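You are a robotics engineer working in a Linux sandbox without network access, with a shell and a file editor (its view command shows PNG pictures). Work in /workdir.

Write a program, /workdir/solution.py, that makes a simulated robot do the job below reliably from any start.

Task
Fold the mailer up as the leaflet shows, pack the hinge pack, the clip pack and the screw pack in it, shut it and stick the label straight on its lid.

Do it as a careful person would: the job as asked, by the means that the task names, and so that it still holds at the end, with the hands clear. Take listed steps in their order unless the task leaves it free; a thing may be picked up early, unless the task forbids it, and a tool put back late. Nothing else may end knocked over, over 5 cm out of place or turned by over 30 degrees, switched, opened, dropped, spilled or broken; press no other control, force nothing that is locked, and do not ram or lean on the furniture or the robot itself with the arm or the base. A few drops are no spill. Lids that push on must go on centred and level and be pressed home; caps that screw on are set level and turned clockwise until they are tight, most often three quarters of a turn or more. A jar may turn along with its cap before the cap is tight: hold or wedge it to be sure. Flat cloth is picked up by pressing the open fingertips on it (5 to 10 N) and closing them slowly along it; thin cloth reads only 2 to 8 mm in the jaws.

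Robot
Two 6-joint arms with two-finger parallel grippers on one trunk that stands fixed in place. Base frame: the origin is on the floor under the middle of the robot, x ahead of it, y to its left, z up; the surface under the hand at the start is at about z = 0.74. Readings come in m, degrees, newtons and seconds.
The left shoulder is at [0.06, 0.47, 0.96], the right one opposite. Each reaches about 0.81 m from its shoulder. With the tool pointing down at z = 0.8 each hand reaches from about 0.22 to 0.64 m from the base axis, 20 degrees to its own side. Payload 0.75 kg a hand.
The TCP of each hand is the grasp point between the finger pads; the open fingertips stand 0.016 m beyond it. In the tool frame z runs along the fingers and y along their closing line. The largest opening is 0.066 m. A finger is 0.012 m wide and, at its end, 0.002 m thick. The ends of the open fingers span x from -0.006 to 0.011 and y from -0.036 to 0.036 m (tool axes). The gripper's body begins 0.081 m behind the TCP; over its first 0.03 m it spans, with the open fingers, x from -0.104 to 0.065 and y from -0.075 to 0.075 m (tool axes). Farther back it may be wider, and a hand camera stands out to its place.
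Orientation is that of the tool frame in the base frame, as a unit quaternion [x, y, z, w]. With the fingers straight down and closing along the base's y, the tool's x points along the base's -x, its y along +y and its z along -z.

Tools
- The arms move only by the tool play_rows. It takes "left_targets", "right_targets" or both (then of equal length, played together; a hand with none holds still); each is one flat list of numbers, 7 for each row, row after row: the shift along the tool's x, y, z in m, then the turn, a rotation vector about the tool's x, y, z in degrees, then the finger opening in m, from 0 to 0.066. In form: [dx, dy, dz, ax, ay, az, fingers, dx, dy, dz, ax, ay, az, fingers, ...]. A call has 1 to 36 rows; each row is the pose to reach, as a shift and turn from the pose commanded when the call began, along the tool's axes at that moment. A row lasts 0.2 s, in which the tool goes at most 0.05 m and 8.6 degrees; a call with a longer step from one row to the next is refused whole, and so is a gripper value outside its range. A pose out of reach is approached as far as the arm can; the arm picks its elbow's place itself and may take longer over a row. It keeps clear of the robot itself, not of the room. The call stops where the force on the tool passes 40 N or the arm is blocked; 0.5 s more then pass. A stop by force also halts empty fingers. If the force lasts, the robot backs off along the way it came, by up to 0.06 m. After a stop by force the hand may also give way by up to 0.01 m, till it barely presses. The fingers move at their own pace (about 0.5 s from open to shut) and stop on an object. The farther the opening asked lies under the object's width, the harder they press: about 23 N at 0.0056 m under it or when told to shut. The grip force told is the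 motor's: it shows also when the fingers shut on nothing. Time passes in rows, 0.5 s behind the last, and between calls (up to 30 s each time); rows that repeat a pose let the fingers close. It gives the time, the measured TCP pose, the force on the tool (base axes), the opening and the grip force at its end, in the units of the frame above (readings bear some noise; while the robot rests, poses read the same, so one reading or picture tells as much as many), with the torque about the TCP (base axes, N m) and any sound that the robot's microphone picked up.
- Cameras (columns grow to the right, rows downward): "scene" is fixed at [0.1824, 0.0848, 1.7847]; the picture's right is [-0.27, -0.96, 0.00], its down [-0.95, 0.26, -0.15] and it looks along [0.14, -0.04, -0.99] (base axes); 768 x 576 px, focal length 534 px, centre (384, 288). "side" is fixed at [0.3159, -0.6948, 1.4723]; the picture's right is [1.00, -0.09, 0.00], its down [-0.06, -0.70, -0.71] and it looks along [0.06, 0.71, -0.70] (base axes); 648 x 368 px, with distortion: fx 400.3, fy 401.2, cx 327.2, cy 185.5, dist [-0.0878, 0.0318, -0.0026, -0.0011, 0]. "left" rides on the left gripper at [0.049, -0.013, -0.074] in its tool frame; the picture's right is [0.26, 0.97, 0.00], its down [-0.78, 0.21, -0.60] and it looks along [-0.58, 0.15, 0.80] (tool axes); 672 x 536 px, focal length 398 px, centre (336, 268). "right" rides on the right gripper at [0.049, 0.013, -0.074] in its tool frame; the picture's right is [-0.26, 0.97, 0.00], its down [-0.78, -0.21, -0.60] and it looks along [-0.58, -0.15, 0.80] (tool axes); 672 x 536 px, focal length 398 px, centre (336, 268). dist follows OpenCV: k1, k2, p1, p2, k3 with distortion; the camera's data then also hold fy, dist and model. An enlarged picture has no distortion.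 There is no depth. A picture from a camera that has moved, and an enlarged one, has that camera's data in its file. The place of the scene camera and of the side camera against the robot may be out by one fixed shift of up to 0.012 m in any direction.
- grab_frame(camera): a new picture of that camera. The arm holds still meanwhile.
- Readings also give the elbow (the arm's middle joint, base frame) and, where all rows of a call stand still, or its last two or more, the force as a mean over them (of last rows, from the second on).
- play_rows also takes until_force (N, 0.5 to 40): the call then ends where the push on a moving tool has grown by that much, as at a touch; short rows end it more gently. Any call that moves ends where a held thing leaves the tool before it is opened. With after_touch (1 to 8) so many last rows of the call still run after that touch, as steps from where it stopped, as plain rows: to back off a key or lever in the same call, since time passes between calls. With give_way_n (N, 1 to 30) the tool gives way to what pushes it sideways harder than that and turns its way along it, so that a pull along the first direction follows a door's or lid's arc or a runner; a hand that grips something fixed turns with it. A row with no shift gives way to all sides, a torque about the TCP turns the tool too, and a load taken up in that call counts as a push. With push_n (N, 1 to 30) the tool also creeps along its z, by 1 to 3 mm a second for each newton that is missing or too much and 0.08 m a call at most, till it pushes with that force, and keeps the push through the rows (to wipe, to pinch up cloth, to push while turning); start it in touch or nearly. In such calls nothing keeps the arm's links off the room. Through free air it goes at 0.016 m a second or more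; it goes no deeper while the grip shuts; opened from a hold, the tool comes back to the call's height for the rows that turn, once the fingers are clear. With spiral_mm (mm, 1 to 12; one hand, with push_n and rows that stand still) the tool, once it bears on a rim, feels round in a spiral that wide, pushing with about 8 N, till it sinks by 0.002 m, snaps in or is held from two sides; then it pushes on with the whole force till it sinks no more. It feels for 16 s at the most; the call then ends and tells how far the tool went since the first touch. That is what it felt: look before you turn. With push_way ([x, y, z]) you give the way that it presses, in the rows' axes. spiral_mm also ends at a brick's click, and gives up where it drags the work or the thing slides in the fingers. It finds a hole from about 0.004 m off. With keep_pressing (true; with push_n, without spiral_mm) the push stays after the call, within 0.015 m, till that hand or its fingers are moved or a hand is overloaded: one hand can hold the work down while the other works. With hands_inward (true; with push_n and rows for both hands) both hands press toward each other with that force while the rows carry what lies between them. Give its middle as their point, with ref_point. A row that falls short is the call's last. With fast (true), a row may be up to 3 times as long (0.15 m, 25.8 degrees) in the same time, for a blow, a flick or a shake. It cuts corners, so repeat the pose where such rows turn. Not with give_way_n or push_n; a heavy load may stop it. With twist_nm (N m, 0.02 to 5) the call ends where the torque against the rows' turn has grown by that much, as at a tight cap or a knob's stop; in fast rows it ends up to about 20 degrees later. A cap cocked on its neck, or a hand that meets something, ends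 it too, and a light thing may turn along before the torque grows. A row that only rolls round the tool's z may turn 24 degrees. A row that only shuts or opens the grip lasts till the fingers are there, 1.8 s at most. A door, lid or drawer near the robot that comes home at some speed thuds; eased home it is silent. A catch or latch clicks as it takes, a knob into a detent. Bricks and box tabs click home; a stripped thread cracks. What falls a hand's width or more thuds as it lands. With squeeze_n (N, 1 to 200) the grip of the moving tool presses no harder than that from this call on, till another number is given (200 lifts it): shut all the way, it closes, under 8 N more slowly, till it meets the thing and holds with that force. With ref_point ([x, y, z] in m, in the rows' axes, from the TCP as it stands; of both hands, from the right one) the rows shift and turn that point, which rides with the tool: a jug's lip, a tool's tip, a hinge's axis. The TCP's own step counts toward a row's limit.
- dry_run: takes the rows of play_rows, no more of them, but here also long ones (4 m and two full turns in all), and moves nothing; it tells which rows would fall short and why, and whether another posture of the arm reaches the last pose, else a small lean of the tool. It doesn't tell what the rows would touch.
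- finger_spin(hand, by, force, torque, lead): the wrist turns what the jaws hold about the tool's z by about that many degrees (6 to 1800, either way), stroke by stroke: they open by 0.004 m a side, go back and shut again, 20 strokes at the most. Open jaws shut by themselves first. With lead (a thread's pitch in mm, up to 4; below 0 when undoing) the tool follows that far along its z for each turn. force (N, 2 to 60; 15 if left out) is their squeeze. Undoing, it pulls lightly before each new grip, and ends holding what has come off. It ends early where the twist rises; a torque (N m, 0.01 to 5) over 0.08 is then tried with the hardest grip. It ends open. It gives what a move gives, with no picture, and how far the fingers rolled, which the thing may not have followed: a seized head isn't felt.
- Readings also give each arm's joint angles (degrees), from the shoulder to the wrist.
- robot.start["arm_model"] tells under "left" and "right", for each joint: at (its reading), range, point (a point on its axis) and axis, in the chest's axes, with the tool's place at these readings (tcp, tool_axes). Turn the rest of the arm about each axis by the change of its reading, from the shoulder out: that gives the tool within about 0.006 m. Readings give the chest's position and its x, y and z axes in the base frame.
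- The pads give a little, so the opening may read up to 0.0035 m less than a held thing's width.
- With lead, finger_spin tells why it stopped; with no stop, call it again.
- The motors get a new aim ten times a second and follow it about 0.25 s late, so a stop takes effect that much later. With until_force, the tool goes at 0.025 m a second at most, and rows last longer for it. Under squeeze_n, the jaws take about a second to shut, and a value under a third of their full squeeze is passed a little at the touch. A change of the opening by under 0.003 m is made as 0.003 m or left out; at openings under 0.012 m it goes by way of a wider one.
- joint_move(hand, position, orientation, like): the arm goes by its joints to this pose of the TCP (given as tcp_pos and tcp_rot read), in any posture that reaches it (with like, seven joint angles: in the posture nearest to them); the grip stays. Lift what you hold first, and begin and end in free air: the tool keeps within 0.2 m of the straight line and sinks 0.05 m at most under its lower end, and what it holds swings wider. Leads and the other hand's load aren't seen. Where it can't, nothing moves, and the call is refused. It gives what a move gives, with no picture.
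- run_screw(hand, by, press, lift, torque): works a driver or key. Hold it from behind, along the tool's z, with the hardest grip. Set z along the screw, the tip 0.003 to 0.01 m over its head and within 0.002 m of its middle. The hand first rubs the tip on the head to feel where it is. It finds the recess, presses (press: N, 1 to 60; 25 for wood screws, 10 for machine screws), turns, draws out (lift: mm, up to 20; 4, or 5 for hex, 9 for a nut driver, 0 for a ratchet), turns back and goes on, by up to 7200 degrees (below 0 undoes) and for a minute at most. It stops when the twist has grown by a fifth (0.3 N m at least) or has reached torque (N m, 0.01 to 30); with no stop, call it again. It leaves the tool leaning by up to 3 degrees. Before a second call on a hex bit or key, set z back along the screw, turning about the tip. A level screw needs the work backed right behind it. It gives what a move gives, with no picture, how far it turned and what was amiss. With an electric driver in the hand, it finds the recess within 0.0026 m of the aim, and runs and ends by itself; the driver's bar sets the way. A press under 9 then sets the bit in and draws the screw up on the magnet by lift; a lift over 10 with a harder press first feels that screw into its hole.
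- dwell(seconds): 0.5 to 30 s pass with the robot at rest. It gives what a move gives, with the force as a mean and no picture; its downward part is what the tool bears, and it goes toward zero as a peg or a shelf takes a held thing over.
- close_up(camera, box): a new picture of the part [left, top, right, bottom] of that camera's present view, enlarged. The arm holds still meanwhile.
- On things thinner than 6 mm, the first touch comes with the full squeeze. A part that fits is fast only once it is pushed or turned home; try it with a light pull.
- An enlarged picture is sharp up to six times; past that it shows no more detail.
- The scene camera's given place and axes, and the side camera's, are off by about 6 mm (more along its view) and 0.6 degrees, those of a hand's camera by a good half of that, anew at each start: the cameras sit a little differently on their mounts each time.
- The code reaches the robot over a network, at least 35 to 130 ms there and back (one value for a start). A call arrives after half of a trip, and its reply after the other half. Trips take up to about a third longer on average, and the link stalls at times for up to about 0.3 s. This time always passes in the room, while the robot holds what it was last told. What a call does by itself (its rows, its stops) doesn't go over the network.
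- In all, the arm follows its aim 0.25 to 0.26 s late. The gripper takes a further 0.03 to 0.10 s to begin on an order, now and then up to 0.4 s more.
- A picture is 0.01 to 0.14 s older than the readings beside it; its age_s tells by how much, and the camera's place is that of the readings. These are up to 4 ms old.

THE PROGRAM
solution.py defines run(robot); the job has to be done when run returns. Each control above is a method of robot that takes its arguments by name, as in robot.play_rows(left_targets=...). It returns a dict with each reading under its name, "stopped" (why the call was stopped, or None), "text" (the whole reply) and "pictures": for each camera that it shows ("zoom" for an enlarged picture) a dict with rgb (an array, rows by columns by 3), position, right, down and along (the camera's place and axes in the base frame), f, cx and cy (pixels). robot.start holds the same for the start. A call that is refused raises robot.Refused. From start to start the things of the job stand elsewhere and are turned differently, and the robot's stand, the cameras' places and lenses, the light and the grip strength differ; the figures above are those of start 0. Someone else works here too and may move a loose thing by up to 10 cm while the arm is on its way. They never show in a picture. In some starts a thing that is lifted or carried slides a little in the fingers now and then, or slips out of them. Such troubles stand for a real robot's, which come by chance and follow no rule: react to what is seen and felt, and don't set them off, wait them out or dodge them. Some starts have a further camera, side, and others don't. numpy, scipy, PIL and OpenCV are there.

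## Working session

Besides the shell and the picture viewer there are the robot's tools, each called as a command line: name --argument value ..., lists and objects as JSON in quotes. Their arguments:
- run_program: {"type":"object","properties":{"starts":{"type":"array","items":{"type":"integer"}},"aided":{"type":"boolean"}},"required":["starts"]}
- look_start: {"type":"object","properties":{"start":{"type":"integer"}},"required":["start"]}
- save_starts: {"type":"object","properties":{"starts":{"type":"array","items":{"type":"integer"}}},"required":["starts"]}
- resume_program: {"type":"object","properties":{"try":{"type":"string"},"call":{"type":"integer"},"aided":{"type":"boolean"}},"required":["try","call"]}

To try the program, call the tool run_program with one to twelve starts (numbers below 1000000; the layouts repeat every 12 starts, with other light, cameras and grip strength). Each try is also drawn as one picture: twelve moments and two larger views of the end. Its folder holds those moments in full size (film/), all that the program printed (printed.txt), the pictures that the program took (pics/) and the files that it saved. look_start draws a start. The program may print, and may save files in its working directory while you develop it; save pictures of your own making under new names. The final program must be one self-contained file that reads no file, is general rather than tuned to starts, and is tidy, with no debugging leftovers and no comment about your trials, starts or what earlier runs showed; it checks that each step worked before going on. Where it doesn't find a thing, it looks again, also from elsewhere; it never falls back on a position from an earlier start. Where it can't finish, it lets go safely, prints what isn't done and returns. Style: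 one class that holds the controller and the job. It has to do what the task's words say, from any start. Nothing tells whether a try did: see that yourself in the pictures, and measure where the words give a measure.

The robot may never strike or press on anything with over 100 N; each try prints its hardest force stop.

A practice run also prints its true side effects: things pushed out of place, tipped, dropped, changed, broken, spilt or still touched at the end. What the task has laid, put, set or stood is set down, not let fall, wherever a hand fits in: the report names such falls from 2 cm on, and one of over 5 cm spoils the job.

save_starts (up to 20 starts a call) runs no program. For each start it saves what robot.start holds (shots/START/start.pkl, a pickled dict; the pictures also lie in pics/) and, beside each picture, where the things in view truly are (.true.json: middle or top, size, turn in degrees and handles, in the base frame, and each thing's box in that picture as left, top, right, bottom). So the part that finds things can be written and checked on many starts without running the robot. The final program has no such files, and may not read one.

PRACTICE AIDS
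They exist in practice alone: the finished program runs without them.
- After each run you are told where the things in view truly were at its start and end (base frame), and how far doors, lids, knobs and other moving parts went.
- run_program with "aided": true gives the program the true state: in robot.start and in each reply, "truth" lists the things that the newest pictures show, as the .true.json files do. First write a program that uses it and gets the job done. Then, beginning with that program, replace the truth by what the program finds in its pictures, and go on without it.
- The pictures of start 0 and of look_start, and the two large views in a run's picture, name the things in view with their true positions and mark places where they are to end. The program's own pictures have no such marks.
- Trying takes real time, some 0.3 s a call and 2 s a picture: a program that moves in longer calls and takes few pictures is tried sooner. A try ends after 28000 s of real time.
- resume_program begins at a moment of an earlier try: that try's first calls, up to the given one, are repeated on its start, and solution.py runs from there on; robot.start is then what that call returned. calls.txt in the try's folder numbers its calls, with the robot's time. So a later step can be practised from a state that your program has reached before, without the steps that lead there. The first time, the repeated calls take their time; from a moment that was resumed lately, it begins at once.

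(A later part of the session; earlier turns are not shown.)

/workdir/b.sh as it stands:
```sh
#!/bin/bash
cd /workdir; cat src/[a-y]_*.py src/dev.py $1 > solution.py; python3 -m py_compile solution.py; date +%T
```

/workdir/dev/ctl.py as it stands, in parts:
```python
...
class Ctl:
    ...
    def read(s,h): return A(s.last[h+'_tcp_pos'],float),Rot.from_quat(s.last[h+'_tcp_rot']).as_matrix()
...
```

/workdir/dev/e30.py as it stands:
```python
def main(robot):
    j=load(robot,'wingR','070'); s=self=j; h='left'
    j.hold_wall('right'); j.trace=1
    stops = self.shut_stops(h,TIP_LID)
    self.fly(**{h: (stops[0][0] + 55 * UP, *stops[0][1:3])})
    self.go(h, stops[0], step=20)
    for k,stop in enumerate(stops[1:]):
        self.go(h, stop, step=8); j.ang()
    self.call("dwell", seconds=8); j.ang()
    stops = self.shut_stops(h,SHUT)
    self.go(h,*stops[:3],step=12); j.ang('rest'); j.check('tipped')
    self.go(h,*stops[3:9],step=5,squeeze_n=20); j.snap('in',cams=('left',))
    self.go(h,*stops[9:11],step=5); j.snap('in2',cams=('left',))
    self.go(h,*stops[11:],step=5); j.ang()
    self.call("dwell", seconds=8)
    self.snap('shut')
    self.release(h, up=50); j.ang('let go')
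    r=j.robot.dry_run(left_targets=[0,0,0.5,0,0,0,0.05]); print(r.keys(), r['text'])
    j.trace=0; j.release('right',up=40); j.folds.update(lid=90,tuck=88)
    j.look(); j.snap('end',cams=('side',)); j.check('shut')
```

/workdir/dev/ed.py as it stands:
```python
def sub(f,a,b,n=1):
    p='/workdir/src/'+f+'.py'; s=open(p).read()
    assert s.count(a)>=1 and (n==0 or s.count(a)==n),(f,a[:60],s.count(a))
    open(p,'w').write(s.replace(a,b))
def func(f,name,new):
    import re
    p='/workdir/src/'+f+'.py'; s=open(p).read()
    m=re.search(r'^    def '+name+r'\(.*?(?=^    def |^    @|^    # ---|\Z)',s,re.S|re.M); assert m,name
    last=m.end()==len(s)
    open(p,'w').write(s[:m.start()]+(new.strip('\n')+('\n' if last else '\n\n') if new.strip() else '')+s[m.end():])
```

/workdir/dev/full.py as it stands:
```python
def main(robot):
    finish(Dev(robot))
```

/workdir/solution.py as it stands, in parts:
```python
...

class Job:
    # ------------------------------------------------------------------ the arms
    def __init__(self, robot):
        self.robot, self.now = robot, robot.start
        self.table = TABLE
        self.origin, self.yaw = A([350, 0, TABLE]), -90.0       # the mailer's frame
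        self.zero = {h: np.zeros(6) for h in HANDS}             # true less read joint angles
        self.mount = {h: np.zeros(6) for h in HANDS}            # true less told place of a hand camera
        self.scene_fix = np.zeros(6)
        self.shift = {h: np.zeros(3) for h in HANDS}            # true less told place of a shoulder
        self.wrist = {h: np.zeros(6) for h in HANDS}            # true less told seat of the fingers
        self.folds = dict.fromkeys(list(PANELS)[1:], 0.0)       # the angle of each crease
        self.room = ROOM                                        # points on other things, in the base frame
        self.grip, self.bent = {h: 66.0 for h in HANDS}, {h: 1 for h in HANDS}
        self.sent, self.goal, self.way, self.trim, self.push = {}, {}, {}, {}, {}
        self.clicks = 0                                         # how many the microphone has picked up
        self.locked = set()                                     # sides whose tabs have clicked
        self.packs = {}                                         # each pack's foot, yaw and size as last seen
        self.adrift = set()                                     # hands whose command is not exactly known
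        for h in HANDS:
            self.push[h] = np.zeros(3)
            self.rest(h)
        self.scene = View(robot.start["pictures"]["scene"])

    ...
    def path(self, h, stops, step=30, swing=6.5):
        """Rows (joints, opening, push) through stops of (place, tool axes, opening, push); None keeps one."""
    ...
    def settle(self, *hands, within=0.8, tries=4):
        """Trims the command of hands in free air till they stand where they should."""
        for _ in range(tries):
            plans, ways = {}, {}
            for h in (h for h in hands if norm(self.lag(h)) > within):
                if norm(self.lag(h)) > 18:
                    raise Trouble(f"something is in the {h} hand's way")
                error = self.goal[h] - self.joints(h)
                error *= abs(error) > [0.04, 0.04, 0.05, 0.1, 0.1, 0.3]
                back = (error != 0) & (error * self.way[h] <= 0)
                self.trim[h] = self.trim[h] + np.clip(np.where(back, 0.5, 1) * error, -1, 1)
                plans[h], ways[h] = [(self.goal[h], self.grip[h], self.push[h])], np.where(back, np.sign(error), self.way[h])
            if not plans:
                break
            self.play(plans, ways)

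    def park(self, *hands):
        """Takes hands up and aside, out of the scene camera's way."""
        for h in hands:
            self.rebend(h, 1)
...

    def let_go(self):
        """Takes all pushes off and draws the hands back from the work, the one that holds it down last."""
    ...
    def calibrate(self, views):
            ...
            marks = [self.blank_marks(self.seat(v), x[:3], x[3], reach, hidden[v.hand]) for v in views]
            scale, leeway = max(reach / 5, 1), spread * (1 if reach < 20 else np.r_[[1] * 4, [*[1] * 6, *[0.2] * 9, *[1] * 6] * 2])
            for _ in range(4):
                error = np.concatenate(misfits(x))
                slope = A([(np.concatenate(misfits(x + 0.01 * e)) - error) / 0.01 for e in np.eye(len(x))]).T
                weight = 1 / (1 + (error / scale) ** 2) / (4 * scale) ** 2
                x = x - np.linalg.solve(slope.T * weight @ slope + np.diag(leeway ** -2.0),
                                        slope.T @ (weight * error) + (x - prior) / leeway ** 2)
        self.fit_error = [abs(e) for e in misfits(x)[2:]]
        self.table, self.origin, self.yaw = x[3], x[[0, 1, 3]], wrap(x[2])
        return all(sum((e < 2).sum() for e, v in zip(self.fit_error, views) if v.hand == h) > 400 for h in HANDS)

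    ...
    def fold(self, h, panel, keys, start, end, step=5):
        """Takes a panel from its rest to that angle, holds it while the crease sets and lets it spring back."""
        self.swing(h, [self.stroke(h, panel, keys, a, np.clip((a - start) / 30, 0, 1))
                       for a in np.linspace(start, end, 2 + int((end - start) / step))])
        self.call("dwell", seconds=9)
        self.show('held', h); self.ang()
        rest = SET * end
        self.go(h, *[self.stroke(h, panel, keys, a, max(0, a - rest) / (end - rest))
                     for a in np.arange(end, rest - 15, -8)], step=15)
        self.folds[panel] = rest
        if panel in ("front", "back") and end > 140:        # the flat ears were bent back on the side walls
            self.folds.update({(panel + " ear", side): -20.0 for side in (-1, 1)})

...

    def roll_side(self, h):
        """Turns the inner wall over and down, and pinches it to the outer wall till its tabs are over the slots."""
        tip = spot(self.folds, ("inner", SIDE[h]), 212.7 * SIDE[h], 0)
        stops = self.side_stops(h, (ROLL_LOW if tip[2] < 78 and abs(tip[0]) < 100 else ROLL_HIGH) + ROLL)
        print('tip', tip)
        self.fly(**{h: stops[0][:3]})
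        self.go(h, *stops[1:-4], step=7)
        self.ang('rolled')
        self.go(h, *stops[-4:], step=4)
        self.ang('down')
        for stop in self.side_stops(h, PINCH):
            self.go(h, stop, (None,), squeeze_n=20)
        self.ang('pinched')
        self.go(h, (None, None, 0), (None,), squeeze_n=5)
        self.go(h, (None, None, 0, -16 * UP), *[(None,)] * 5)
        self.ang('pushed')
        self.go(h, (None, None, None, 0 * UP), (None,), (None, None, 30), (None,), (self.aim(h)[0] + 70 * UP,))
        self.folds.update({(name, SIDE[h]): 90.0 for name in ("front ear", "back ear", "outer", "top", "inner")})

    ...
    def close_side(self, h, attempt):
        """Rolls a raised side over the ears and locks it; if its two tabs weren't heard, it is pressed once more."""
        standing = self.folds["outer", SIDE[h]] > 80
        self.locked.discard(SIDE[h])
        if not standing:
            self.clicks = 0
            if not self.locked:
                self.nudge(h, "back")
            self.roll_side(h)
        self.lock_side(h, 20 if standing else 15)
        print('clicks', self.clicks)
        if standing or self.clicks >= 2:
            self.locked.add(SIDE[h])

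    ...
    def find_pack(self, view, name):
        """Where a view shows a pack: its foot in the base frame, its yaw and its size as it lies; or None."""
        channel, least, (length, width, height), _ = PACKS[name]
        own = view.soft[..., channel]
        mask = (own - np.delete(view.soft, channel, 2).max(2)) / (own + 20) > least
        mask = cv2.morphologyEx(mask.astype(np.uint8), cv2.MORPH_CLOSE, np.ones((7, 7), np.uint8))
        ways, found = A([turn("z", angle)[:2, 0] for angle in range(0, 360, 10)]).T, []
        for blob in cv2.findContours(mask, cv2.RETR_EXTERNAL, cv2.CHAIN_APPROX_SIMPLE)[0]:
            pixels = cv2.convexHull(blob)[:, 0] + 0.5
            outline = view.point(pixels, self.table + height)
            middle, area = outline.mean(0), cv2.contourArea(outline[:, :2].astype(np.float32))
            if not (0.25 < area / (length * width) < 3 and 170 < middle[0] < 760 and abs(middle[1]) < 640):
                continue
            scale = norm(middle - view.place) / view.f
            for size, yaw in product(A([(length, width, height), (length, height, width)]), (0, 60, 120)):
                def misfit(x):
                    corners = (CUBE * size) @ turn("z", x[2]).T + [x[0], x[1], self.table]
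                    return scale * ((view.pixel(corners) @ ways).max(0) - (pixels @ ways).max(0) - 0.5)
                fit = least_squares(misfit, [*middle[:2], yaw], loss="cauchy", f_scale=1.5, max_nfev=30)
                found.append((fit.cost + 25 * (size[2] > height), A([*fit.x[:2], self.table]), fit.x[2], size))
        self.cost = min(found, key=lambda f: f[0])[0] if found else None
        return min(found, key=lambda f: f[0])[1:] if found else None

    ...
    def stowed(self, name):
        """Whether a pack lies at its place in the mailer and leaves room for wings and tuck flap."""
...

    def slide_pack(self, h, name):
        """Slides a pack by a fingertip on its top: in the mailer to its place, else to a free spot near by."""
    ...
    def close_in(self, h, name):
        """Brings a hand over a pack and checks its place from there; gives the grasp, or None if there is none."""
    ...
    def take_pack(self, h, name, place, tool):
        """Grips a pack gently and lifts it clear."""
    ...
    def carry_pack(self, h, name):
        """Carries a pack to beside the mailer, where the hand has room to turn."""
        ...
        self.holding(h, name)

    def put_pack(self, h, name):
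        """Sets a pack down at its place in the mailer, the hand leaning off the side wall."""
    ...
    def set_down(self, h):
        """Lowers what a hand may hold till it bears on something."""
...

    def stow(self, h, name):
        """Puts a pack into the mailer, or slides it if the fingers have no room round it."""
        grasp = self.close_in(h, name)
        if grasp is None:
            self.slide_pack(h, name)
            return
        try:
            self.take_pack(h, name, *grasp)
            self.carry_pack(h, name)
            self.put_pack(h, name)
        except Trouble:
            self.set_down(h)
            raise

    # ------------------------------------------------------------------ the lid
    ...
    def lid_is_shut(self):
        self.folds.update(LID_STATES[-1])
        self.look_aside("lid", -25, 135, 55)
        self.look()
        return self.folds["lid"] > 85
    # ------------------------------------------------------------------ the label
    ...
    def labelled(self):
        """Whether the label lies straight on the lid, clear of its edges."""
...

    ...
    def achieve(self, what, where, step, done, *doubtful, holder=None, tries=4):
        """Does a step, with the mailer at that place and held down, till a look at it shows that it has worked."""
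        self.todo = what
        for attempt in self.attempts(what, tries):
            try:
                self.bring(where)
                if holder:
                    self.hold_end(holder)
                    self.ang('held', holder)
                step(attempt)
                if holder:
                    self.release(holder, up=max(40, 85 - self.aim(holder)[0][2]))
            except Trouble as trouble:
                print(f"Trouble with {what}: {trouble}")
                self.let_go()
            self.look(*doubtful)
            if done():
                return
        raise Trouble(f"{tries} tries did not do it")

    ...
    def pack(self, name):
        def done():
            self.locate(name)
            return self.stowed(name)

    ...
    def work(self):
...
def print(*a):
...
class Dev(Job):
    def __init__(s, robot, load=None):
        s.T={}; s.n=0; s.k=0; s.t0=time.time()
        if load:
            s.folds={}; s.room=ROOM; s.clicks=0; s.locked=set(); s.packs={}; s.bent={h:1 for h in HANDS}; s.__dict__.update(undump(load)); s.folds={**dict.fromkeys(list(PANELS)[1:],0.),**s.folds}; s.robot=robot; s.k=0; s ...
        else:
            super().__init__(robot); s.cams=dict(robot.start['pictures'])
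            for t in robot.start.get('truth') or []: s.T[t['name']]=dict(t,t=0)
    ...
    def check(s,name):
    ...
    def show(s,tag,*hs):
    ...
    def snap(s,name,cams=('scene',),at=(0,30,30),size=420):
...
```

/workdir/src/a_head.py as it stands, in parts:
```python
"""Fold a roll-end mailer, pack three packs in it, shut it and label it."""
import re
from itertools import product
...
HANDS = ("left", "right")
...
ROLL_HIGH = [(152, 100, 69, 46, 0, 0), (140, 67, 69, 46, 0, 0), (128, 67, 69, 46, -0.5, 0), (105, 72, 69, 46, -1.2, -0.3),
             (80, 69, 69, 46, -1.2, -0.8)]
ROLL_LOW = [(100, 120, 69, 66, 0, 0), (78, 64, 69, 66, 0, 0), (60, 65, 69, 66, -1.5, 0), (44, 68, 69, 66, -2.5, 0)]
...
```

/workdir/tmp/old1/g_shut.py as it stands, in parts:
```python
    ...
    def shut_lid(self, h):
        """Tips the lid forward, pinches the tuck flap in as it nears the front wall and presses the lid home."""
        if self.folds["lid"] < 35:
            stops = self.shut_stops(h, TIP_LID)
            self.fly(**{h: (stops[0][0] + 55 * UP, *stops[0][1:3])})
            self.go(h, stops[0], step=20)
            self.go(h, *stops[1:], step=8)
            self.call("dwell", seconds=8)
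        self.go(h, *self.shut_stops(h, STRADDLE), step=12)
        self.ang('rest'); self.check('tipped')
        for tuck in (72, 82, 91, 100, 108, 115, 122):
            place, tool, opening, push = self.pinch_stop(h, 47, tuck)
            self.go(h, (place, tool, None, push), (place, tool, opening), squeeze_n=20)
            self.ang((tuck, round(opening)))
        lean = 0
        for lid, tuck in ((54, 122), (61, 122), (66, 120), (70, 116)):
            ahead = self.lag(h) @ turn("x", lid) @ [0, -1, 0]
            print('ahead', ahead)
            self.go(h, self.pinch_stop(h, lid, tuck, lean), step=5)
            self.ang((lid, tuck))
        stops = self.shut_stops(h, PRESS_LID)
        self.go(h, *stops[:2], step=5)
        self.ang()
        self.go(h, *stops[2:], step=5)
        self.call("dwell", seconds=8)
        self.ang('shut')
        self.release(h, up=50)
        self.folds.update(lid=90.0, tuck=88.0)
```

View /workdir/tmp/a.png

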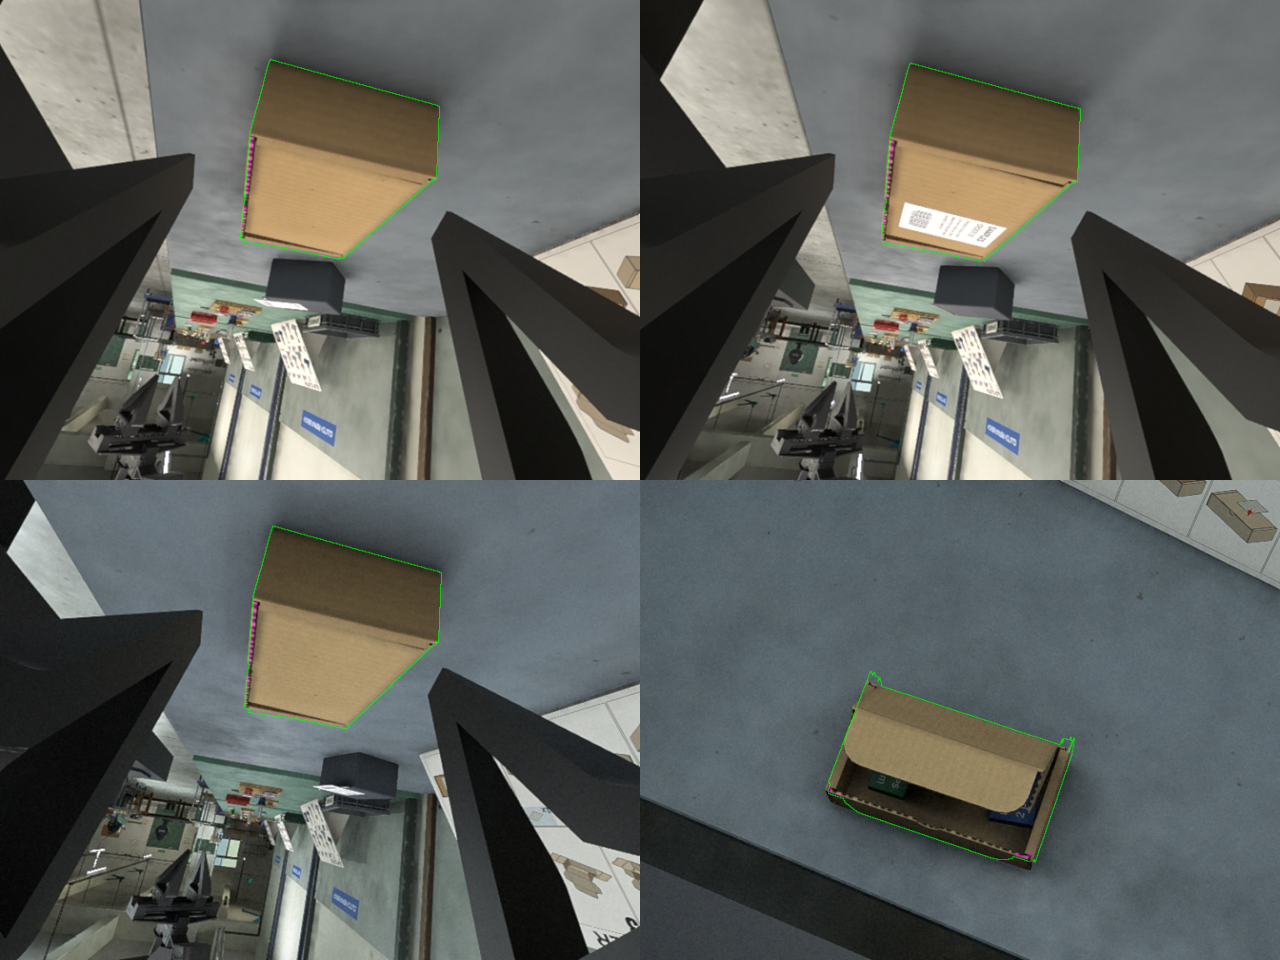

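```bash
cd /workdir; python3 - <<'E'
import sys,re; sys.path.insert(0,'dev')
from ed import *
sub('g_shut','return self.folds["lid"] > 85','return self.folds["lid"] > 82')
sub('e_fold','def roll_side(self, h):','def roll_side(self, h, again):')
sub('e_fold','(ROLL_LOW if tip[2] < 78 and abs(tip[0]) < 100 else ROLL_HIGH)','(ROLL_LOW if again and tip[2] < 78 and abs(tip[0]) < 100 else ROLL_HIGH)')
sub('e_fold','self.roll_side(h)','self.roll_side(h, attempt > 0)')
sub('b_ctl','''        self.adrift = set() ''','''        self.laid = set()                                       # packs that a hand has set in the mailer
        self.adrift = set() ''')
sub('f_pack','''        grasp = self.close_in(h, name)
        if grasp is None:
            self.slide_pack(h, name)
            return
        try:
            self.take_pack(h, name, *grasp)
            self.carry_pack(h, name)
            self.put_pack(h, name)
        except Trouble:
            self.set_down(h)
            raise
''','''        self.laid.discard(name)
        grasp = self.close_in(h, name)
        if grasp is None:
            self.slide_pack(h, name)
        else:
            try:
                self.take_pack(h, name, *grasp)
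                self.carry_pack(h, name)
                self.put_pack(h, name)
            except Trouble:
                self.set_down(h)
                raise
        self.laid.add(name)
''')
sub('i_job','return self.stowed(name)','return name in self.laid and self.stowed(name)')
sub('dev','s.locked=set(); s.packs={};','s.locked=set(); s.laid=set(); s.packs={};')
E
cat > src/z_run.py <<'E'

    def finish(self):
        """Does the job; where it cannot be finished, lets go and tells what is left."""
        try:
            self.work()
        except Trouble as trouble:
            print(f"Not done: {self.todo} and all that follows ({trouble}).")
            self.let_go()
            with suppress(Trouble):
                self.park(*HANDS)
        else:
            print("The mailer is folded, packed, shut and labelled.")


def run(robot):
    Job(robot).finish()
E
sed -i 's/^import re$/import re\nfrom contextlib import suppress/' src/a_head.py
cat > dev/final.py <<'E'
import glob,re,sys
s=''.join(open(f).read() for f in sorted(glob.glob('/workdir/src/[a-z]_*.py')))
out=[]
for l in s.split('\n'):
    t=l.strip()
    if t.startswith(("print('","self.show(","self.ang(","self.snap(","self.check(","self.cost =")): continue
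    out.append(l)
s='\n'.join(out).replace('self.attempts(what, tries)','range(tries)').replace('self.fit_error','errors_left').replace('errors_left','left_over')
s=re.sub(r'(\S)\n(    # -----)',r'\1\n\n\2',s).replace('class Job:\n\n    # ---','class Job:\n    # ---')
s=re.sub(r'(\S)\n(    def )',lambda m:m[0],s)
open(sys.argv[1] if sys.argv[1:] else '/workdir/solution.py','w').write(s)
E
python3 dev/final.py tmp/final.py; python3 -m pyflakes tmp/final.py 2>&1 | head; grep -nE "print|cost|\.ang|\.show" tmp/final.py; wc tmp/final.py; awk 'length>130' tmp/final.py | wc -l; ./b.sh dev/full.py
```

```text
python3.13: No module named pyflakes
1340:                found.append((fit.cost + 25 * (size[2] > height), A([*fit.x[:2], self.table]), fit.x[2], size))
1714:                print(f"Trouble with {what}: {trouble}")
1774:            print(f"Not done: {self.todo} and all that follows ({trouble}).")
1779:            print("The mailer is folded, packed, shut and labelled.")
  1783  13269 100313 tmp/final.py
10
16:20:09
```

run_program --starts '[24,25,26,27,28,29,30,31,32,33,34,35]' --aided false

```text
start 24: the program ran to its end; ended at 1315 s after 752 calls; force stops 1, the hardest at 45 N; side effects: none; picture: runs/099_start24/film.png
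truly, at the start (base frame, m): mailer middle [0.317, 0.055, 0.741], turned -78.0 degrees; hinge pack middle [0.272, 0.342, 0.748], turned -142.0 degrees; mailer inside top [0.321, 0.055, 0.743], turned -78.0 degrees; clip pack middle [0.572, 0.273, 0.748], turned -105.0 degrees; screw pack middle [0.392, 0.307, 0.748], turned 17.0 degrees; label middle [0.462, -0.352, 0.815], turned -79.0 degrees; mailer left lid wing middle [0.454, 0.193, 0.741], turned to 0.0 degrees (shut 90.0, open 0.0); mailer left back ear middle [0.371, 0.187, 0.741], turned to 0.0 degrees (shut 90.0, open 0.0); mailer right outer wall middle [0.343, -0.069, 0.741], turned to -0.0 degrees (shut 90.0, open 0.0); mailer right wall top middle [0.35, -0.099, 0.741], turned to 0.0 degrees (shut 90.0, open 0.0); mailer right back ear middle [0.42, -0.045, 0.741], turned to 0.0 degrees (shut 90.0, open 0.0); mailer right inner wall middle [0.356, -0.128, 0.741], turned to 0.0 degrees (shut 90.0, open 0.0); mailer right front ear middle [0.263, -0.078, 0.741], turned to -0.0 degrees (shut 90.0, open 0.0); mailer left inner wall middle [0.278, 0.238, 0.741], turned to 0.0 degrees (shut 90.0, open 0.0); mailer left wall top middle [0.284, 0.208, 0.741], turned to 0.0 degrees (shut 90.0, open 0.0); mailer back wall middle [0.397, 0.072, 0.741], turned to -0.0 degrees (shut 90.0, open 0.0)
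truly, at the end (base frame, m): mailer middle [0.377, 0.038, 0.741], turned -86.0 degrees; hinge pack middle [0.388, -0.006, 0.751], turned 4.0 degrees; mailer inside top [0.381, 0.039, 0.743], turned -86.0 degrees; clip pack middle [0.382, 0.091, 0.751], turned -176.0 degrees; screw pack middle [0.384, 0.044, 0.751], turned 3.0 degrees; label middle [0.379, 0.016, 0.796], turned -87.0 degrees; label feeder middle [0.501, -0.344, 0.777], turned -79.0 degrees; mailer left wall top middle [0.37, 0.134, 0.797], turned to 88.1 degrees (shut 90.0, open 0.0); mailer left front ear middle [0.34, 0.131, 0.768], turned to 89.5 degrees (shut 90.0, open 0.0); mailer left outer wall middle [0.37, 0.137, 0.769], turned to 89.5 degrees (shut 90.0, open 0.0); mailer left inner wall middle [0.371, 0.13, 0.77], turned to 91.2 degrees (shut 90.0, open 0.0); mailer left lid wing middle [0.372, 0.122, 0.774], turned to 98.5 degrees (shut 90.0, open 0.0); mailer left back ear middle [0.4, 0.135, 0.767], turned to 89.5 degrees (shut 90.0, open 0.0); mailer right wall top middle [0.383, -0.057, 0.796], turned to 93.9 degrees (shut 90.0, open 0.0); mailer lid middle [0.377, 0.039, 0.794], turned to 91.5 degrees (shut 90.0, open 0.0); mailer right front ear middle [0.352, -0.058, 0.768], turned to 89.5 degrees (shut 90.0, open 0.0)
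truly, parts that move: mailer left lid wing turns from 90 (shut) to 0 (open) degrees: 0 at the start, -0.9 to 172 on the way, 98.5 at the end; mailer left back ear turns from 90 (shut) to 0 (open) degrees: 0 at the start, -27.8 to 144.3 on the way, 89.5 at the end; mailer right outer wall turns from 90 (shut) to 0 (open) degrees: -0 at the start, -0 to 90.6 on the way, 89.5 at the end; mailer right wall top turns from 90 (shut) to 0 (open) degrees: 0 at the start, -0.2 to 99 on the way, 93.9 at the end; mailer right back ear turns from 90 (shut) to 0 (open) degrees: 0 at the start, -12.9 to 157.1 on the way, 89.5 at the end; mailer right inner wall turns from 90 (shut) to 0 (open) degrees: 0 at the start, 0 to 109.2 on the way, 85.3 at the end; mailer right front ear turns from 90 (shut) to 0 (open) degrees: -0 at the start, -39.8 to 159.5 on the way, 89.5 at the end; mailer left inner wall turns from 90 (shut) to 0 (open) degrees: 0 at the start, 0 to 109.7 on the way, 91.2 at the end

start 25: the program ran to its end; ended at 1123 s after 633 calls; force stops 0; side effects: none; picture: runs/099_start25/film.png
truly, at the start (base frame, m): mailer middle [0.378, -0.066, 0.741], turned -108.0 degrees; hinge pack middle [0.285, 0.295, 0.748], turned 98.0 degrees; mailer inside top [0.382, -0.067, 0.743], turned -108.0 degrees; clip pack middle [0.409, 0.444, 0.748], turned 17.0 degrees; screw pack middle [0.445, 0.286, 0.748], turned 161.0 degrees; label middle [0.438, -0.335, 0.815], turned -117.0 degrees; mailer front wall middle [0.301, -0.041, 0.741], turned to 0.0 degrees (shut 90.0, open 0.0); mailer back wall middle [0.456, -0.092, 0.741], turned to -0.0 degrees (shut 90.0, open 0.0); mailer right outer wall middle [0.339, -0.186, 0.741], turned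 to -0.0 degrees (shut 90.0, open 0.0); mailer right front ear middle [0.265, -0.154, 0.741], turned to -0.0 degrees (shut 90.0, open 0.0); mailer left front ear middle [0.339, 0.071, 0.741], turned to -0.0 degrees (shut 90.0, open 0.0); mailer left outer wall middle [0.417, 0.054, 0.741], turned to -0.0 degrees (shut 90.0, open 0.0); mailer left inner wall middle [0.436, 0.112, 0.741], turned to 0.0 degrees (shut 90.0, open 0.0); mailer right wall top middle [0.33, -0.215, 0.741], turned to 0.0 degrees (shut 90.0, open 0.0); mailer right back ear middle [0.418, -0.204, 0.741], turned to 0.0 degrees (shut 90.0, open 0.0); mailer left wall top middle [0.427, 0.083, 0.741], turned to 0.0 degrees (shut 90.0, open 0.0)
truly, at the end (base frame, m): mailer middle [0.381, 0.055, 0.741], turned -93.0 degrees; hinge pack middle [0.385, 0.007, 0.751], turned -2.0 degrees; mailer inside top [0.385, 0.055, 0.743], turned -93.0 degrees; clip pack middle [0.389, 0.105, 0.751], turned 177.0 degrees; screw pack middle [0.393, 0.057, 0.751], turned -2.0 degrees; label middle [0.438, -0.335, 0.815], turned -117.0 degrees; label feeder middle [0.474, -0.354, 0.777], turned -117.0 degrees; mailer left lid wing middle [0.421, 0.138, 0.85], turned to 95.1 degrees (shut 90.0, open 0.0); mailer left wall top middle [0.386, 0.15, 0.797], turned to 80.9 degrees (shut 90.0, open 0.0); mailer left front ear middle [0.355, 0.151, 0.768], turned to 89.5 degrees (shut 90.0, open 0.0); mailer left outer wall middle [0.386, 0.153, 0.769], turned to 89.6 degrees (shut 90.0, open 0.0); mailer left inner wall middle [0.385, 0.146, 0.771], turned to 98.3 degrees (shut 90.0, open 0.0); mailer left back ear middle [0.416, 0.148, 0.768], turned to 89.5 degrees (shut 90.0, open 0.0); mailer tuck flap middle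 [0.417, 0.053, 0.911], turned to 66.1 degrees (shut 90.0, open 0.0); mailer lid middle [0.437, 0.052, 0.849], turned to -1.1 degrees (shut 90.0, open 0.0); mailer right lid wing middle [0.413, -0.031, 0.85], turned to 97.2 degrees (shut 90.0, open 0.0)
truly, parts that move: mailer front wall turns from 90 (shut) to 0 (open) degrees: 0 at the start, 0 to 151 on the way, 89.5 at the end; mailer back wall turns from 90 (shut) to 0 (open) degrees: -0 at the start, -0 to 147.3 on the way, 89.4 at the end; mailer right outer wall turns from 90 (shut) to 0 (open) degrees: -0 at the start, -0 to 90.5 on the way, 89.5 at the end; mailer right front ear turns from 90 (shut) to 0 (open) degrees: -0 at the start, -45.1 to 156.9 on the way, 89.5 at the end; mailer left front ear turns from 90 (shut) to 0 (open) degrees: -0 at the start, -45.1 to 150.6 on the way, 89.5 at the end; mailer left outer wall turns from 90 (shut) to 0 (open) degrees: -0 at the start, -0 to 90.7 on the way, 89.6 at the end; mailer left inner wall turns from 90 (shut) to 0 (open) degrees: 0 at the start, 0 to 109.1 on the way, 98.3 at the end; mailer right wall top turns from 90 (shut) to 0 (open) degrees: 0 at the start, -0.1 to 99.1 on the way, 92.4 at the end

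start 26: the program ran to its end; ended at 904 s after 478 calls; force stops 4, the hardest at 60 N; side effects: none; picture: runs/099_start26/film.png
truly, at the start (base frame, m): mailer middle [0.362, 0.025, 0.741], turned -60.0 degrees; hinge pack middle [0.578, 0.421, 0.748], turned 56.0 degrees; mailer inside top [0.366, 0.027, 0.743], turned -60.0 degrees; clip pack middle [0.495, 0.289, 0.748], turned 142.0 degrees; screw pack middle [0.389, 0.27, 0.748], turned 108.0 degrees; label middle [0.368, -0.345, 0.815], turned -82.0 degrees; mailer left lid wing middle [0.45, 0.199, 0.741], turned to 0.0 degrees (shut 90.0, open 0.0); mailer left back ear middle [0.373, 0.168, 0.741], turned to 0.0 degrees (shut 90.0, open 0.0); mailer right front ear middle [0.352, -0.118, 0.741], turned to -0.0 degrees (shut 90.0, open 0.0); mailer right outer wall middle [0.425, -0.084, 0.741], turned to -0.0 degrees (shut 90.0, open 0.0); mailer front wall middle [0.292, -0.016, 0.741], turned to 0.0 degrees (shut 90.0, open 0.0); mailer right wall top middle [0.44, -0.111, 0.741], turned to 0.0 degrees (shut 90.0, open 0.0); mailer left inner wall middle [0.269, 0.187, 0.741], turned to 0.0 degrees (shut 90.0, open 0.0); mailer left wall top middle [0.284, 0.161, 0.741], turned to 0.0 degrees (shut 90.0, open 0.0); mailer right inner wall middle [0.456, -0.137, 0.741], turned to 0.0 degrees (shut 90.0, open 0.0); mailer left outer wall middle [0.299, 0.134, 0.741], turned to -0.0 degrees (shut 90.0, open 0.0)
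truly, at the end (base frame, m): mailer middle [0.374, 0.032, 0.741], turned -89.0 degrees; hinge pack middle [0.578, 0.421, 0.748], turned 56.0 degrees; mailer inside top [0.378, 0.032, 0.743], turned -89.0 degrees; clip pack middle [0.495, 0.289, 0.748], turned 142.0 degrees; screw pack middle [0.392, 0.244, 0.748], turned 107.0 degrees; label middle [0.368, -0.345, 0.815], turned -83.0 degrees; label feeder middle [0.408, -0.34, 0.777], turned -83.0 degrees; mailer left lid wing middle [0.426, 0.139, 0.85], turned to 7.0 degrees (shut 90.0, open 0.0); mailer left wall top middle [0.373, 0.127, 0.797], turned to 82.2 degrees (shut 90.0, open 0.0); mailer right inner wall middle [0.376, -0.154, 0.751], turned to 15.2 degrees (shut 90.0, open 0.0); mailer left front ear middle [0.342, 0.127, 0.768], turned to 89.5 degrees (shut 90.0, open 0.0); mailer left outer wall middle [0.373, 0.131, 0.769], turned to 89.5 degrees (shut 90.0, open 0.0); mailer left inner wall middle [0.373, 0.123, 0.77], turned to 96.9 degrees (shut 90.0, open 0.0); mailer left back ear middle [0.404, 0.127, 0.768], turned to 89.5 degrees (shut 90.0, open 0.0); mailer right wall top middle [0.376, -0.125, 0.742], turned to 4.5 degrees (shut 90.0, open 0.0); mailer right lid wing middle [0.431, -0.074, 0.85], turned to 0.1 degrees (shut 90.0, open 0.0)
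truly, parts that move: mailer left lid wing turns from 90 (shut) to 0 (open) degrees: 0 at the start, -0.1 to 29.1 on the way, 7 at the end; mailer left back ear turns from 90 (shut) to 0 (open) degrees: 0 at the start, -26.2 to 146.7 on the way, 89.5 at the end; mailer right front ear turns from 90 (shut) to 0 (open) degrees: -0 at the start, -48.6 to 159.7 on the way, 90.2 at the end; mailer right outer wall turns from 90 (shut) to 0 (open) degrees: -0 at the start, -0 to 10.1 on the way, -0 at the end; mailer front wall turns from 90 (shut) to 0 (open) degrees: 0 at the start, 0 to 151.9 on the way, 89.1 at the end; mailer right wall top turns from 90 (shut) to 0 (open) degrees: 0 at the start, -0.2 to 16.5 on the way, 4.5 at the end; mailer left inner wall turns from 90 (shut) to 0 (open) degrees: 0 at the start, 0 to 100.8 on the way, 96.9 at the end; mailer left wall top turns from 90 (shut) to 0 (open) degrees: 0 at the start, -0.5 to 98 on the way, 82.2 at the end

start 27: the program ran to its end; ended at 1334 s after 735 calls; force stops 0; side effects: none; picture: runs/099_start27/film.png
truly, at the start (base frame, m): mailer middle [0.374, 0.008, 0.741], turned -57.0 degrees; hinge pack middle [0.638, 0.41, 0.748], turned 112.0 degrees; mailer inside top [0.378, 0.011, 0.743], turned -57.0 degrees; clip pack middle [0.364, 0.407, 0.748], turned 64.0 degrees; screw pack middle [0.53, 0.456, 0.748], turned 45.0 degrees; label middle [0.515, -0.35, 0.815], turned -95.0 degrees; mailer left lid wing middle [0.452, 0.186, 0.741], turned to 0.0 degrees (shut 90.0, open 0.0); mailer left back ear middle [0.377, 0.151, 0.741], turned to 0.0 degrees (shut 90.0, open 0.0); mailer left inner wall middle [0.272, 0.166, 0.741], turned to 0.0 degrees (shut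 90.0, open 0.0); mailer left wall top middle [0.289, 0.14, 0.741], turned to 0.0 degrees (shut 90.0, open 0.0); mailer front wall middle [0.306, -0.036, 0.741], turned to -0.0 degrees (shut 90.0, open 0.0); mailer left outer wall middle [0.306, 0.114, 0.741], turned to -0.0 degrees (shut 90.0, open 0.0); mailer left front ear middle [0.242, 0.064, 0.741], turned to -0.0 degrees (shut 90.0, open 0.0); mailer right front ear middle [0.371, -0.135, 0.741], turned to -0.0 degrees (shut 90.0, open 0.0); mailer lid middle [0.51, 0.096, 0.741], turned to -0.0 degrees (shut 90.0, open 0.0); mailer back wall middle [0.443, 0.053, 0.741], turned to -0.0 degrees (shut 90.0, open 0.0)
truly, at the end (base frame, m): mailer middle [0.387, 0.045, 0.741], turned -89.0 degrees; hinge pack middle [0.392, -0.005, 0.751], turned -178.0 degrees; mailer inside top [0.391, 0.045, 0.743], turned -89.0 degrees; clip pack middle [0.385, 0.095, 0.751], turned 1.0 degrees; screw pack middle [0.391, 0.046, 0.751], turned 2.0 degrees; label middle [0.388, 0.024, 0.796], turned -89.0 degrees; label feeder middle [0.555, -0.354, 0.777], turned -95.0 degrees; mailer left wall top middle [0.384, 0.14, 0.796], turned to 91.4 degrees (shut 90.0, open 0.0); mailer left front ear middle [0.354, 0.139, 0.768], turned to 89.5 degrees (shut 90.0, open 0.0); mailer left outer wall middle [0.384, 0.143, 0.769], turned to 89.5 degrees (shut 90.0, open 0.0); mailer left inner wall middle [0.385, 0.136, 0.769], turned to 87.8 degrees (shut 90.0, open 0.0); mailer left lid wing middle [0.385, 0.129, 0.774], turned to 96.8 degrees (shut 90.0, open 0.0); mailer left back ear middle [0.414, 0.14, 0.767], turned to 89.5 degrees (shut 90.0, open 0.0); mailer right wall top middle [0.389, -0.051, 0.796], turned to 93.5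 degrees (shut 90.0, open 0.0); mailer right front ear middle [0.358, -0.051, 0.768], turned to 89.5 degrees (shut 90.0, open 0.0); mailer lid middle [0.387, 0.045, 0.794], turned to 91.4 degrees (shut 90.0, open 0.0)
truly, parts that move: mailer left lid wing turns from 90 (shut) to 0 (open) degrees: 0 at the start, -0.8 to 170.7 on the way, 96.8 at the end; mailer left back ear turns from 90 (shut) to 0 (open) degrees: 0 at the start, -28.1 to 141.5 on the way, 89.5 at the end; mailer left inner wall turns from 90 (shut) to 0 (open) degrees: 0 at the start, 0 to 108.7 on the way, 87.8 at the end; mailer left wall top turns from 90 (shut) to 0 (open) degrees: 0 at the start, -1.2 to 98.1 on the way, 91.4 at the end; mailer front wall turns from 90 (shut) to 0 (open) degrees: -0 at the start, -0 to 150.9 on the way, 89.4 at the end; mailer left outer wall turns from 90 (shut) to 0 (open) degrees: -0 at the start, -0 to 90.5 on the way, 89.5 at the end; mailer left front ear turns from 90 (shut) to 0 (open) degrees: -0 at the start, -44.6 to 147.3 on the way, 89.5 at the end; mailer right front ear turns from 90 (shut) to 0 (open) degrees: -0 at the start, -44.6 to 164.2 on the way, 89.5 at the end

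start 28: the program ran to its end; ended at 244 s after 195 calls; force stops 0; side effects: none; picture: runs/099_start28/film.png
truly, at the start (base frame, m): mailer middle [0.445, 0.052, 0.741], turned 132.0 degrees; hinge pack middle [0.326, 0.297, 0.748], turned 48.0 degrees; mailer inside top [0.442, 0.049, 0.743], turned 132.0 degrees; clip pack middle [0.466, 0.257, 0.748], turned -32.0 degrees; screw pack middle [0.52, 0.369, 0.748], turned -151.0 degrees; label middle [0.499, -0.4, 0.815], turned -89.0 degrees; mailer lid middle [0.324, -0.056, 0.741], turned to -0.0 degrees (shut 90.0, open 0.0); mailer back wall middle [0.384, -0.003, 0.741], turned to -0.0 degrees (shut 90.0, open 0.0); mailer left lid wing middle [0.395, -0.136, 0.741], turned to 0.0 degrees (shut 90.0, open 0.0); mailer tuck flap middle [0.268, -0.107, 0.741], turned to -0.0 degrees (shut 90.0, open 0.0); mailer left back ear middle [0.464, -0.09, 0.741], turned to 0.0 degrees (shut 90.0, open 0.0); mailer right lid wing middle [0.252, 0.023, 0.741], turned to 0.0 degrees (shut 90.0, open 0.0); mailer right back ear middle [0.306, 0.087, 0.741], turned to 0.0 degrees (shut 90.0, open 0.0); mailer right front ear middle [0.425, 0.194, 0.741], turned to -0.0 degrees (shut 90.0, open 0.0); mailer left outer wall middle [0.529, -0.042, 0.741], turned to -0.0 degrees (shut 90.0, open 0.0); mailer right inner wall middle [0.32, 0.191, 0.741], turned to 0.0 degrees (shut 90.0, open 0.0)
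truly, at the end (base frame, m): mailer middle [0.339, -0.01, 0.742], turned -90.0 degrees; hinge pack middle [0.326, 0.297, 0.748], turned 48.0 degrees; mailer inside top [0.343, -0.01, 0.743], turned -90.0 degrees; clip pack middle [0.45, 0.202, 0.748], turned -29.0 degrees; screw pack middle [0.52, 0.369, 0.748], turned -151.0 degrees; label middle [0.499, -0.4, 0.815], turned -89.0 degrees; mailer left inner wall middle [0.339, 0.177, 0.742], turned to -0.0 degrees (shut 90.0, open 0.0); mailer left back ear middle [0.419, 0.109, 0.742], turned to 0.1 degrees (shut 90.0, open 0.0); mailer left wall top middle [0.339, 0.147, 0.742], turned to -0.0 degrees (shut 90.0, open 0.0); mailer left lid wing middle [0.501, 0.097, 0.742], turned to 0.1 degrees (shut 90.0, open 0.0); mailer left outer wall middle [0.339, 0.116, 0.742], turned to 0.1 degrees (shut 90.0, open 0.0); mailer left front ear middle [0.259, 0.109, 0.742], turned to 0.1 degrees (shut 90.0, open 0.0); mailer back wall middle [0.421, -0.01, 0.742], turned to -0.0 degrees (shut 90.0, open 0.0); mailer lid middle [0.501, -0.01, 0.741], turned to 0.0 degrees (shut 90.0, open 0.0); parts tray middle [0.69, 0.45, 0.77], turned -90.0 degrees; label feeder middle [0.539, -0.399, 0.777], turned -89.0 degrees
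truly, parts that move: mailer lid turns from 90 (shut) to 0 (open) degrees: -0 at the start, -0 to -0 on the way, 0 at the end; mailer back wall turns from 90 (shut) to 0 (open) degrees: -0 at the start, -0 to -0 on the way, -0 at the end; mailer left lid wing turns from 90 (shut) to 0 (open) degrees: 0 at the start, 0 to 0.1 on the way, 0.1 at the end; mailer tuck flap turns from 90 (shut) to 0 (open) degrees: -0 at the start, -0 to 0.1 on the way, 0.1 at the end; mailer left back ear turns from 90 (shut) to 0 (open) degrees: 0 at the start, 0 to 0.1 on the way, 0.1 at the end; mailer right lid wing turns from 90 (shut) to 0 (open) degrees: 0 at the start, 0 to 0.1 on the way, 0.1 at the end; mailer right back ear turns from 90 (shut) to 0 (open) degrees: 0 at the start, 0 to 0.1 on the way, 0.1 at the end; mailer right front ear turns from 90 (shut) to 0 (open) degrees: -0 at the start, -0 to 0.1 on the way, 0.1 at the end

start 29: the program ran to its end; ended at 1290 s after 746 calls; force stops 0; side effects: none; picture: runs/099_start29/film.png
truly, at the start (base frame, m): mailer middle [0.425, -0.042, 0.741], turned 75.0 degrees; hinge pack middle [0.348, 0.478, 0.748], turned 93.0 degrees; mailer inside top [0.421, -0.041, 0.743], turned 75.0 degrees; clip pack middle [0.49, 0.267, 0.748], turned -87.0 degrees; screw pack middle [0.505, 0.356, 0.748], turned -62.0 degrees; label middle [0.528, -0.34, 0.815], turned -76.0 degrees; mailer left back ear middle [0.317, -0.136, 0.741], turned to 0.0 degrees (shut 90.0, open 0.0); mailer left outer wall middle [0.393, -0.164, 0.741], turned to -0.0 degrees (shut 90.0, open 0.0); mailer back wall middle [0.346, -0.021, 0.741], turned to -0.0 degrees (shut 90.0, open 0.0); mailer left lid wing middle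 [0.241, -0.103, 0.741], turned to 0.0 degrees (shut 90.0, open 0.0); mailer left wall top middle [0.385, -0.193, 0.741], turned to 0.0 degrees (shut 90.0, open 0.0); mailer left inner wall middle [0.377, -0.223, 0.741], turned to 0.0 degrees (shut 90.0, open 0.0); mailer lid middle [0.269, 0.0, 0.741], turned to -0.0 degrees (shut 90.0, open 0.0); mailer left front ear middle [0.472, -0.177, 0.741], turned to -0.0 degrees (shut 90.0, open 0.0); mailer front wall middle [0.504, -0.063, 0.741], turned to 0.0 degrees (shut 90.0, open 0.0); mailer tuck flap middle [0.196, 0.019, 0.741], turned to -0.0 degrees (shut 90.0, open 0.0)
truly, at the end (base frame, m): mailer middle [0.395, 0.043, 0.741], turned -89.0 degrees; hinge pack middle [0.398, -0.005, 0.751], turned 3.0 degrees; mailer inside top [0.399, 0.043, 0.743], turned -89.0 degrees; clip pack middle [0.403, 0.094, 0.751], turned 179.0 degrees; screw pack middle [0.397, 0.046, 0.751], turned -179.0 degrees; label middle [0.393, 0.022, 0.796], turned -89.0 degrees; mailer left wall top middle [0.393, 0.138, 0.796], turned to 94.6 degrees (shut 90.0, open 0.0); label feeder middle [0.567, -0.33, 0.777], turned -76.0 degrees; mailer left front ear middle [0.363, 0.137, 0.768], turned to 89.5 degrees (shut 90.0, open 0.0); mailer left outer wall middle [0.393, 0.141, 0.769], turned to 89.5 degrees (shut 90.0, open 0.0); mailer left inner wall middle [0.393, 0.134, 0.769], turned to 84.6 degrees (shut 90.0, open 0.0); mailer left lid wing middle [0.394, 0.129, 0.774], turned to 91.6 degrees (shut 90.0, open 0.0); mailer left back ear middle [0.423, 0.138, 0.767], turned to 89.5 degrees (shut 90.0, open 0.0); mailer right wall top middle [0.396, -0.053, 0.796], turned to 93.8 degrees (shut 90.0, open 0.0); mailer right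 front ear middle [0.365, -0.053, 0.768], turned to 89.5 degrees (shut 90.0, open 0.0); mailer right outer wall middle [0.396, -0.056, 0.769], turned to 89.5 degrees (shut 90.0, open 0.0)
truly, parts that move: mailer left back ear turns from 90 (shut) to 0 (open) degrees: 0 at the start, -26.8 to 142.5 on the way, 89.5 at the end; mailer left outer wall turns from 90 (shut) to 0 (open) degrees: -0 at the start, -0 to 90.6 on the way, 89.5 at the end; mailer back wall turns from 90 (shut) to 0 (open) degrees: -0 at the start, -0 to 147.3 on the way, 91.2 at the end; mailer left lid wing turns from 90 (shut) to 0 (open) degrees: 0 at the start, 0 to 165.4 on the way, 91.6 at the end; mailer left wall top turns from 90 (shut) to 0 (open) degrees: 0 at the start, 0 to 98.2 on the way, 94.6 at the end; mailer left inner wall turns from 90 (shut) to 0 (open) degrees: 0 at the start, 0 to 109 on the way, 84.6 at the end; mailer lid turns from 90 (shut) to 0 (open) degrees: -0 at the start, -4.3 to 91.5 on the way, 91.4 at the end; mailer left front ear turns from 90 (shut) to 0 (open) degrees: -0 at the start, -53.6 to 150.7 on the way, 89.5 at the end

start 30: the program ran to its end; ended at 1214 s after 672 calls; force stops 0; side effects: none; picture: runs/099_start30/film.png
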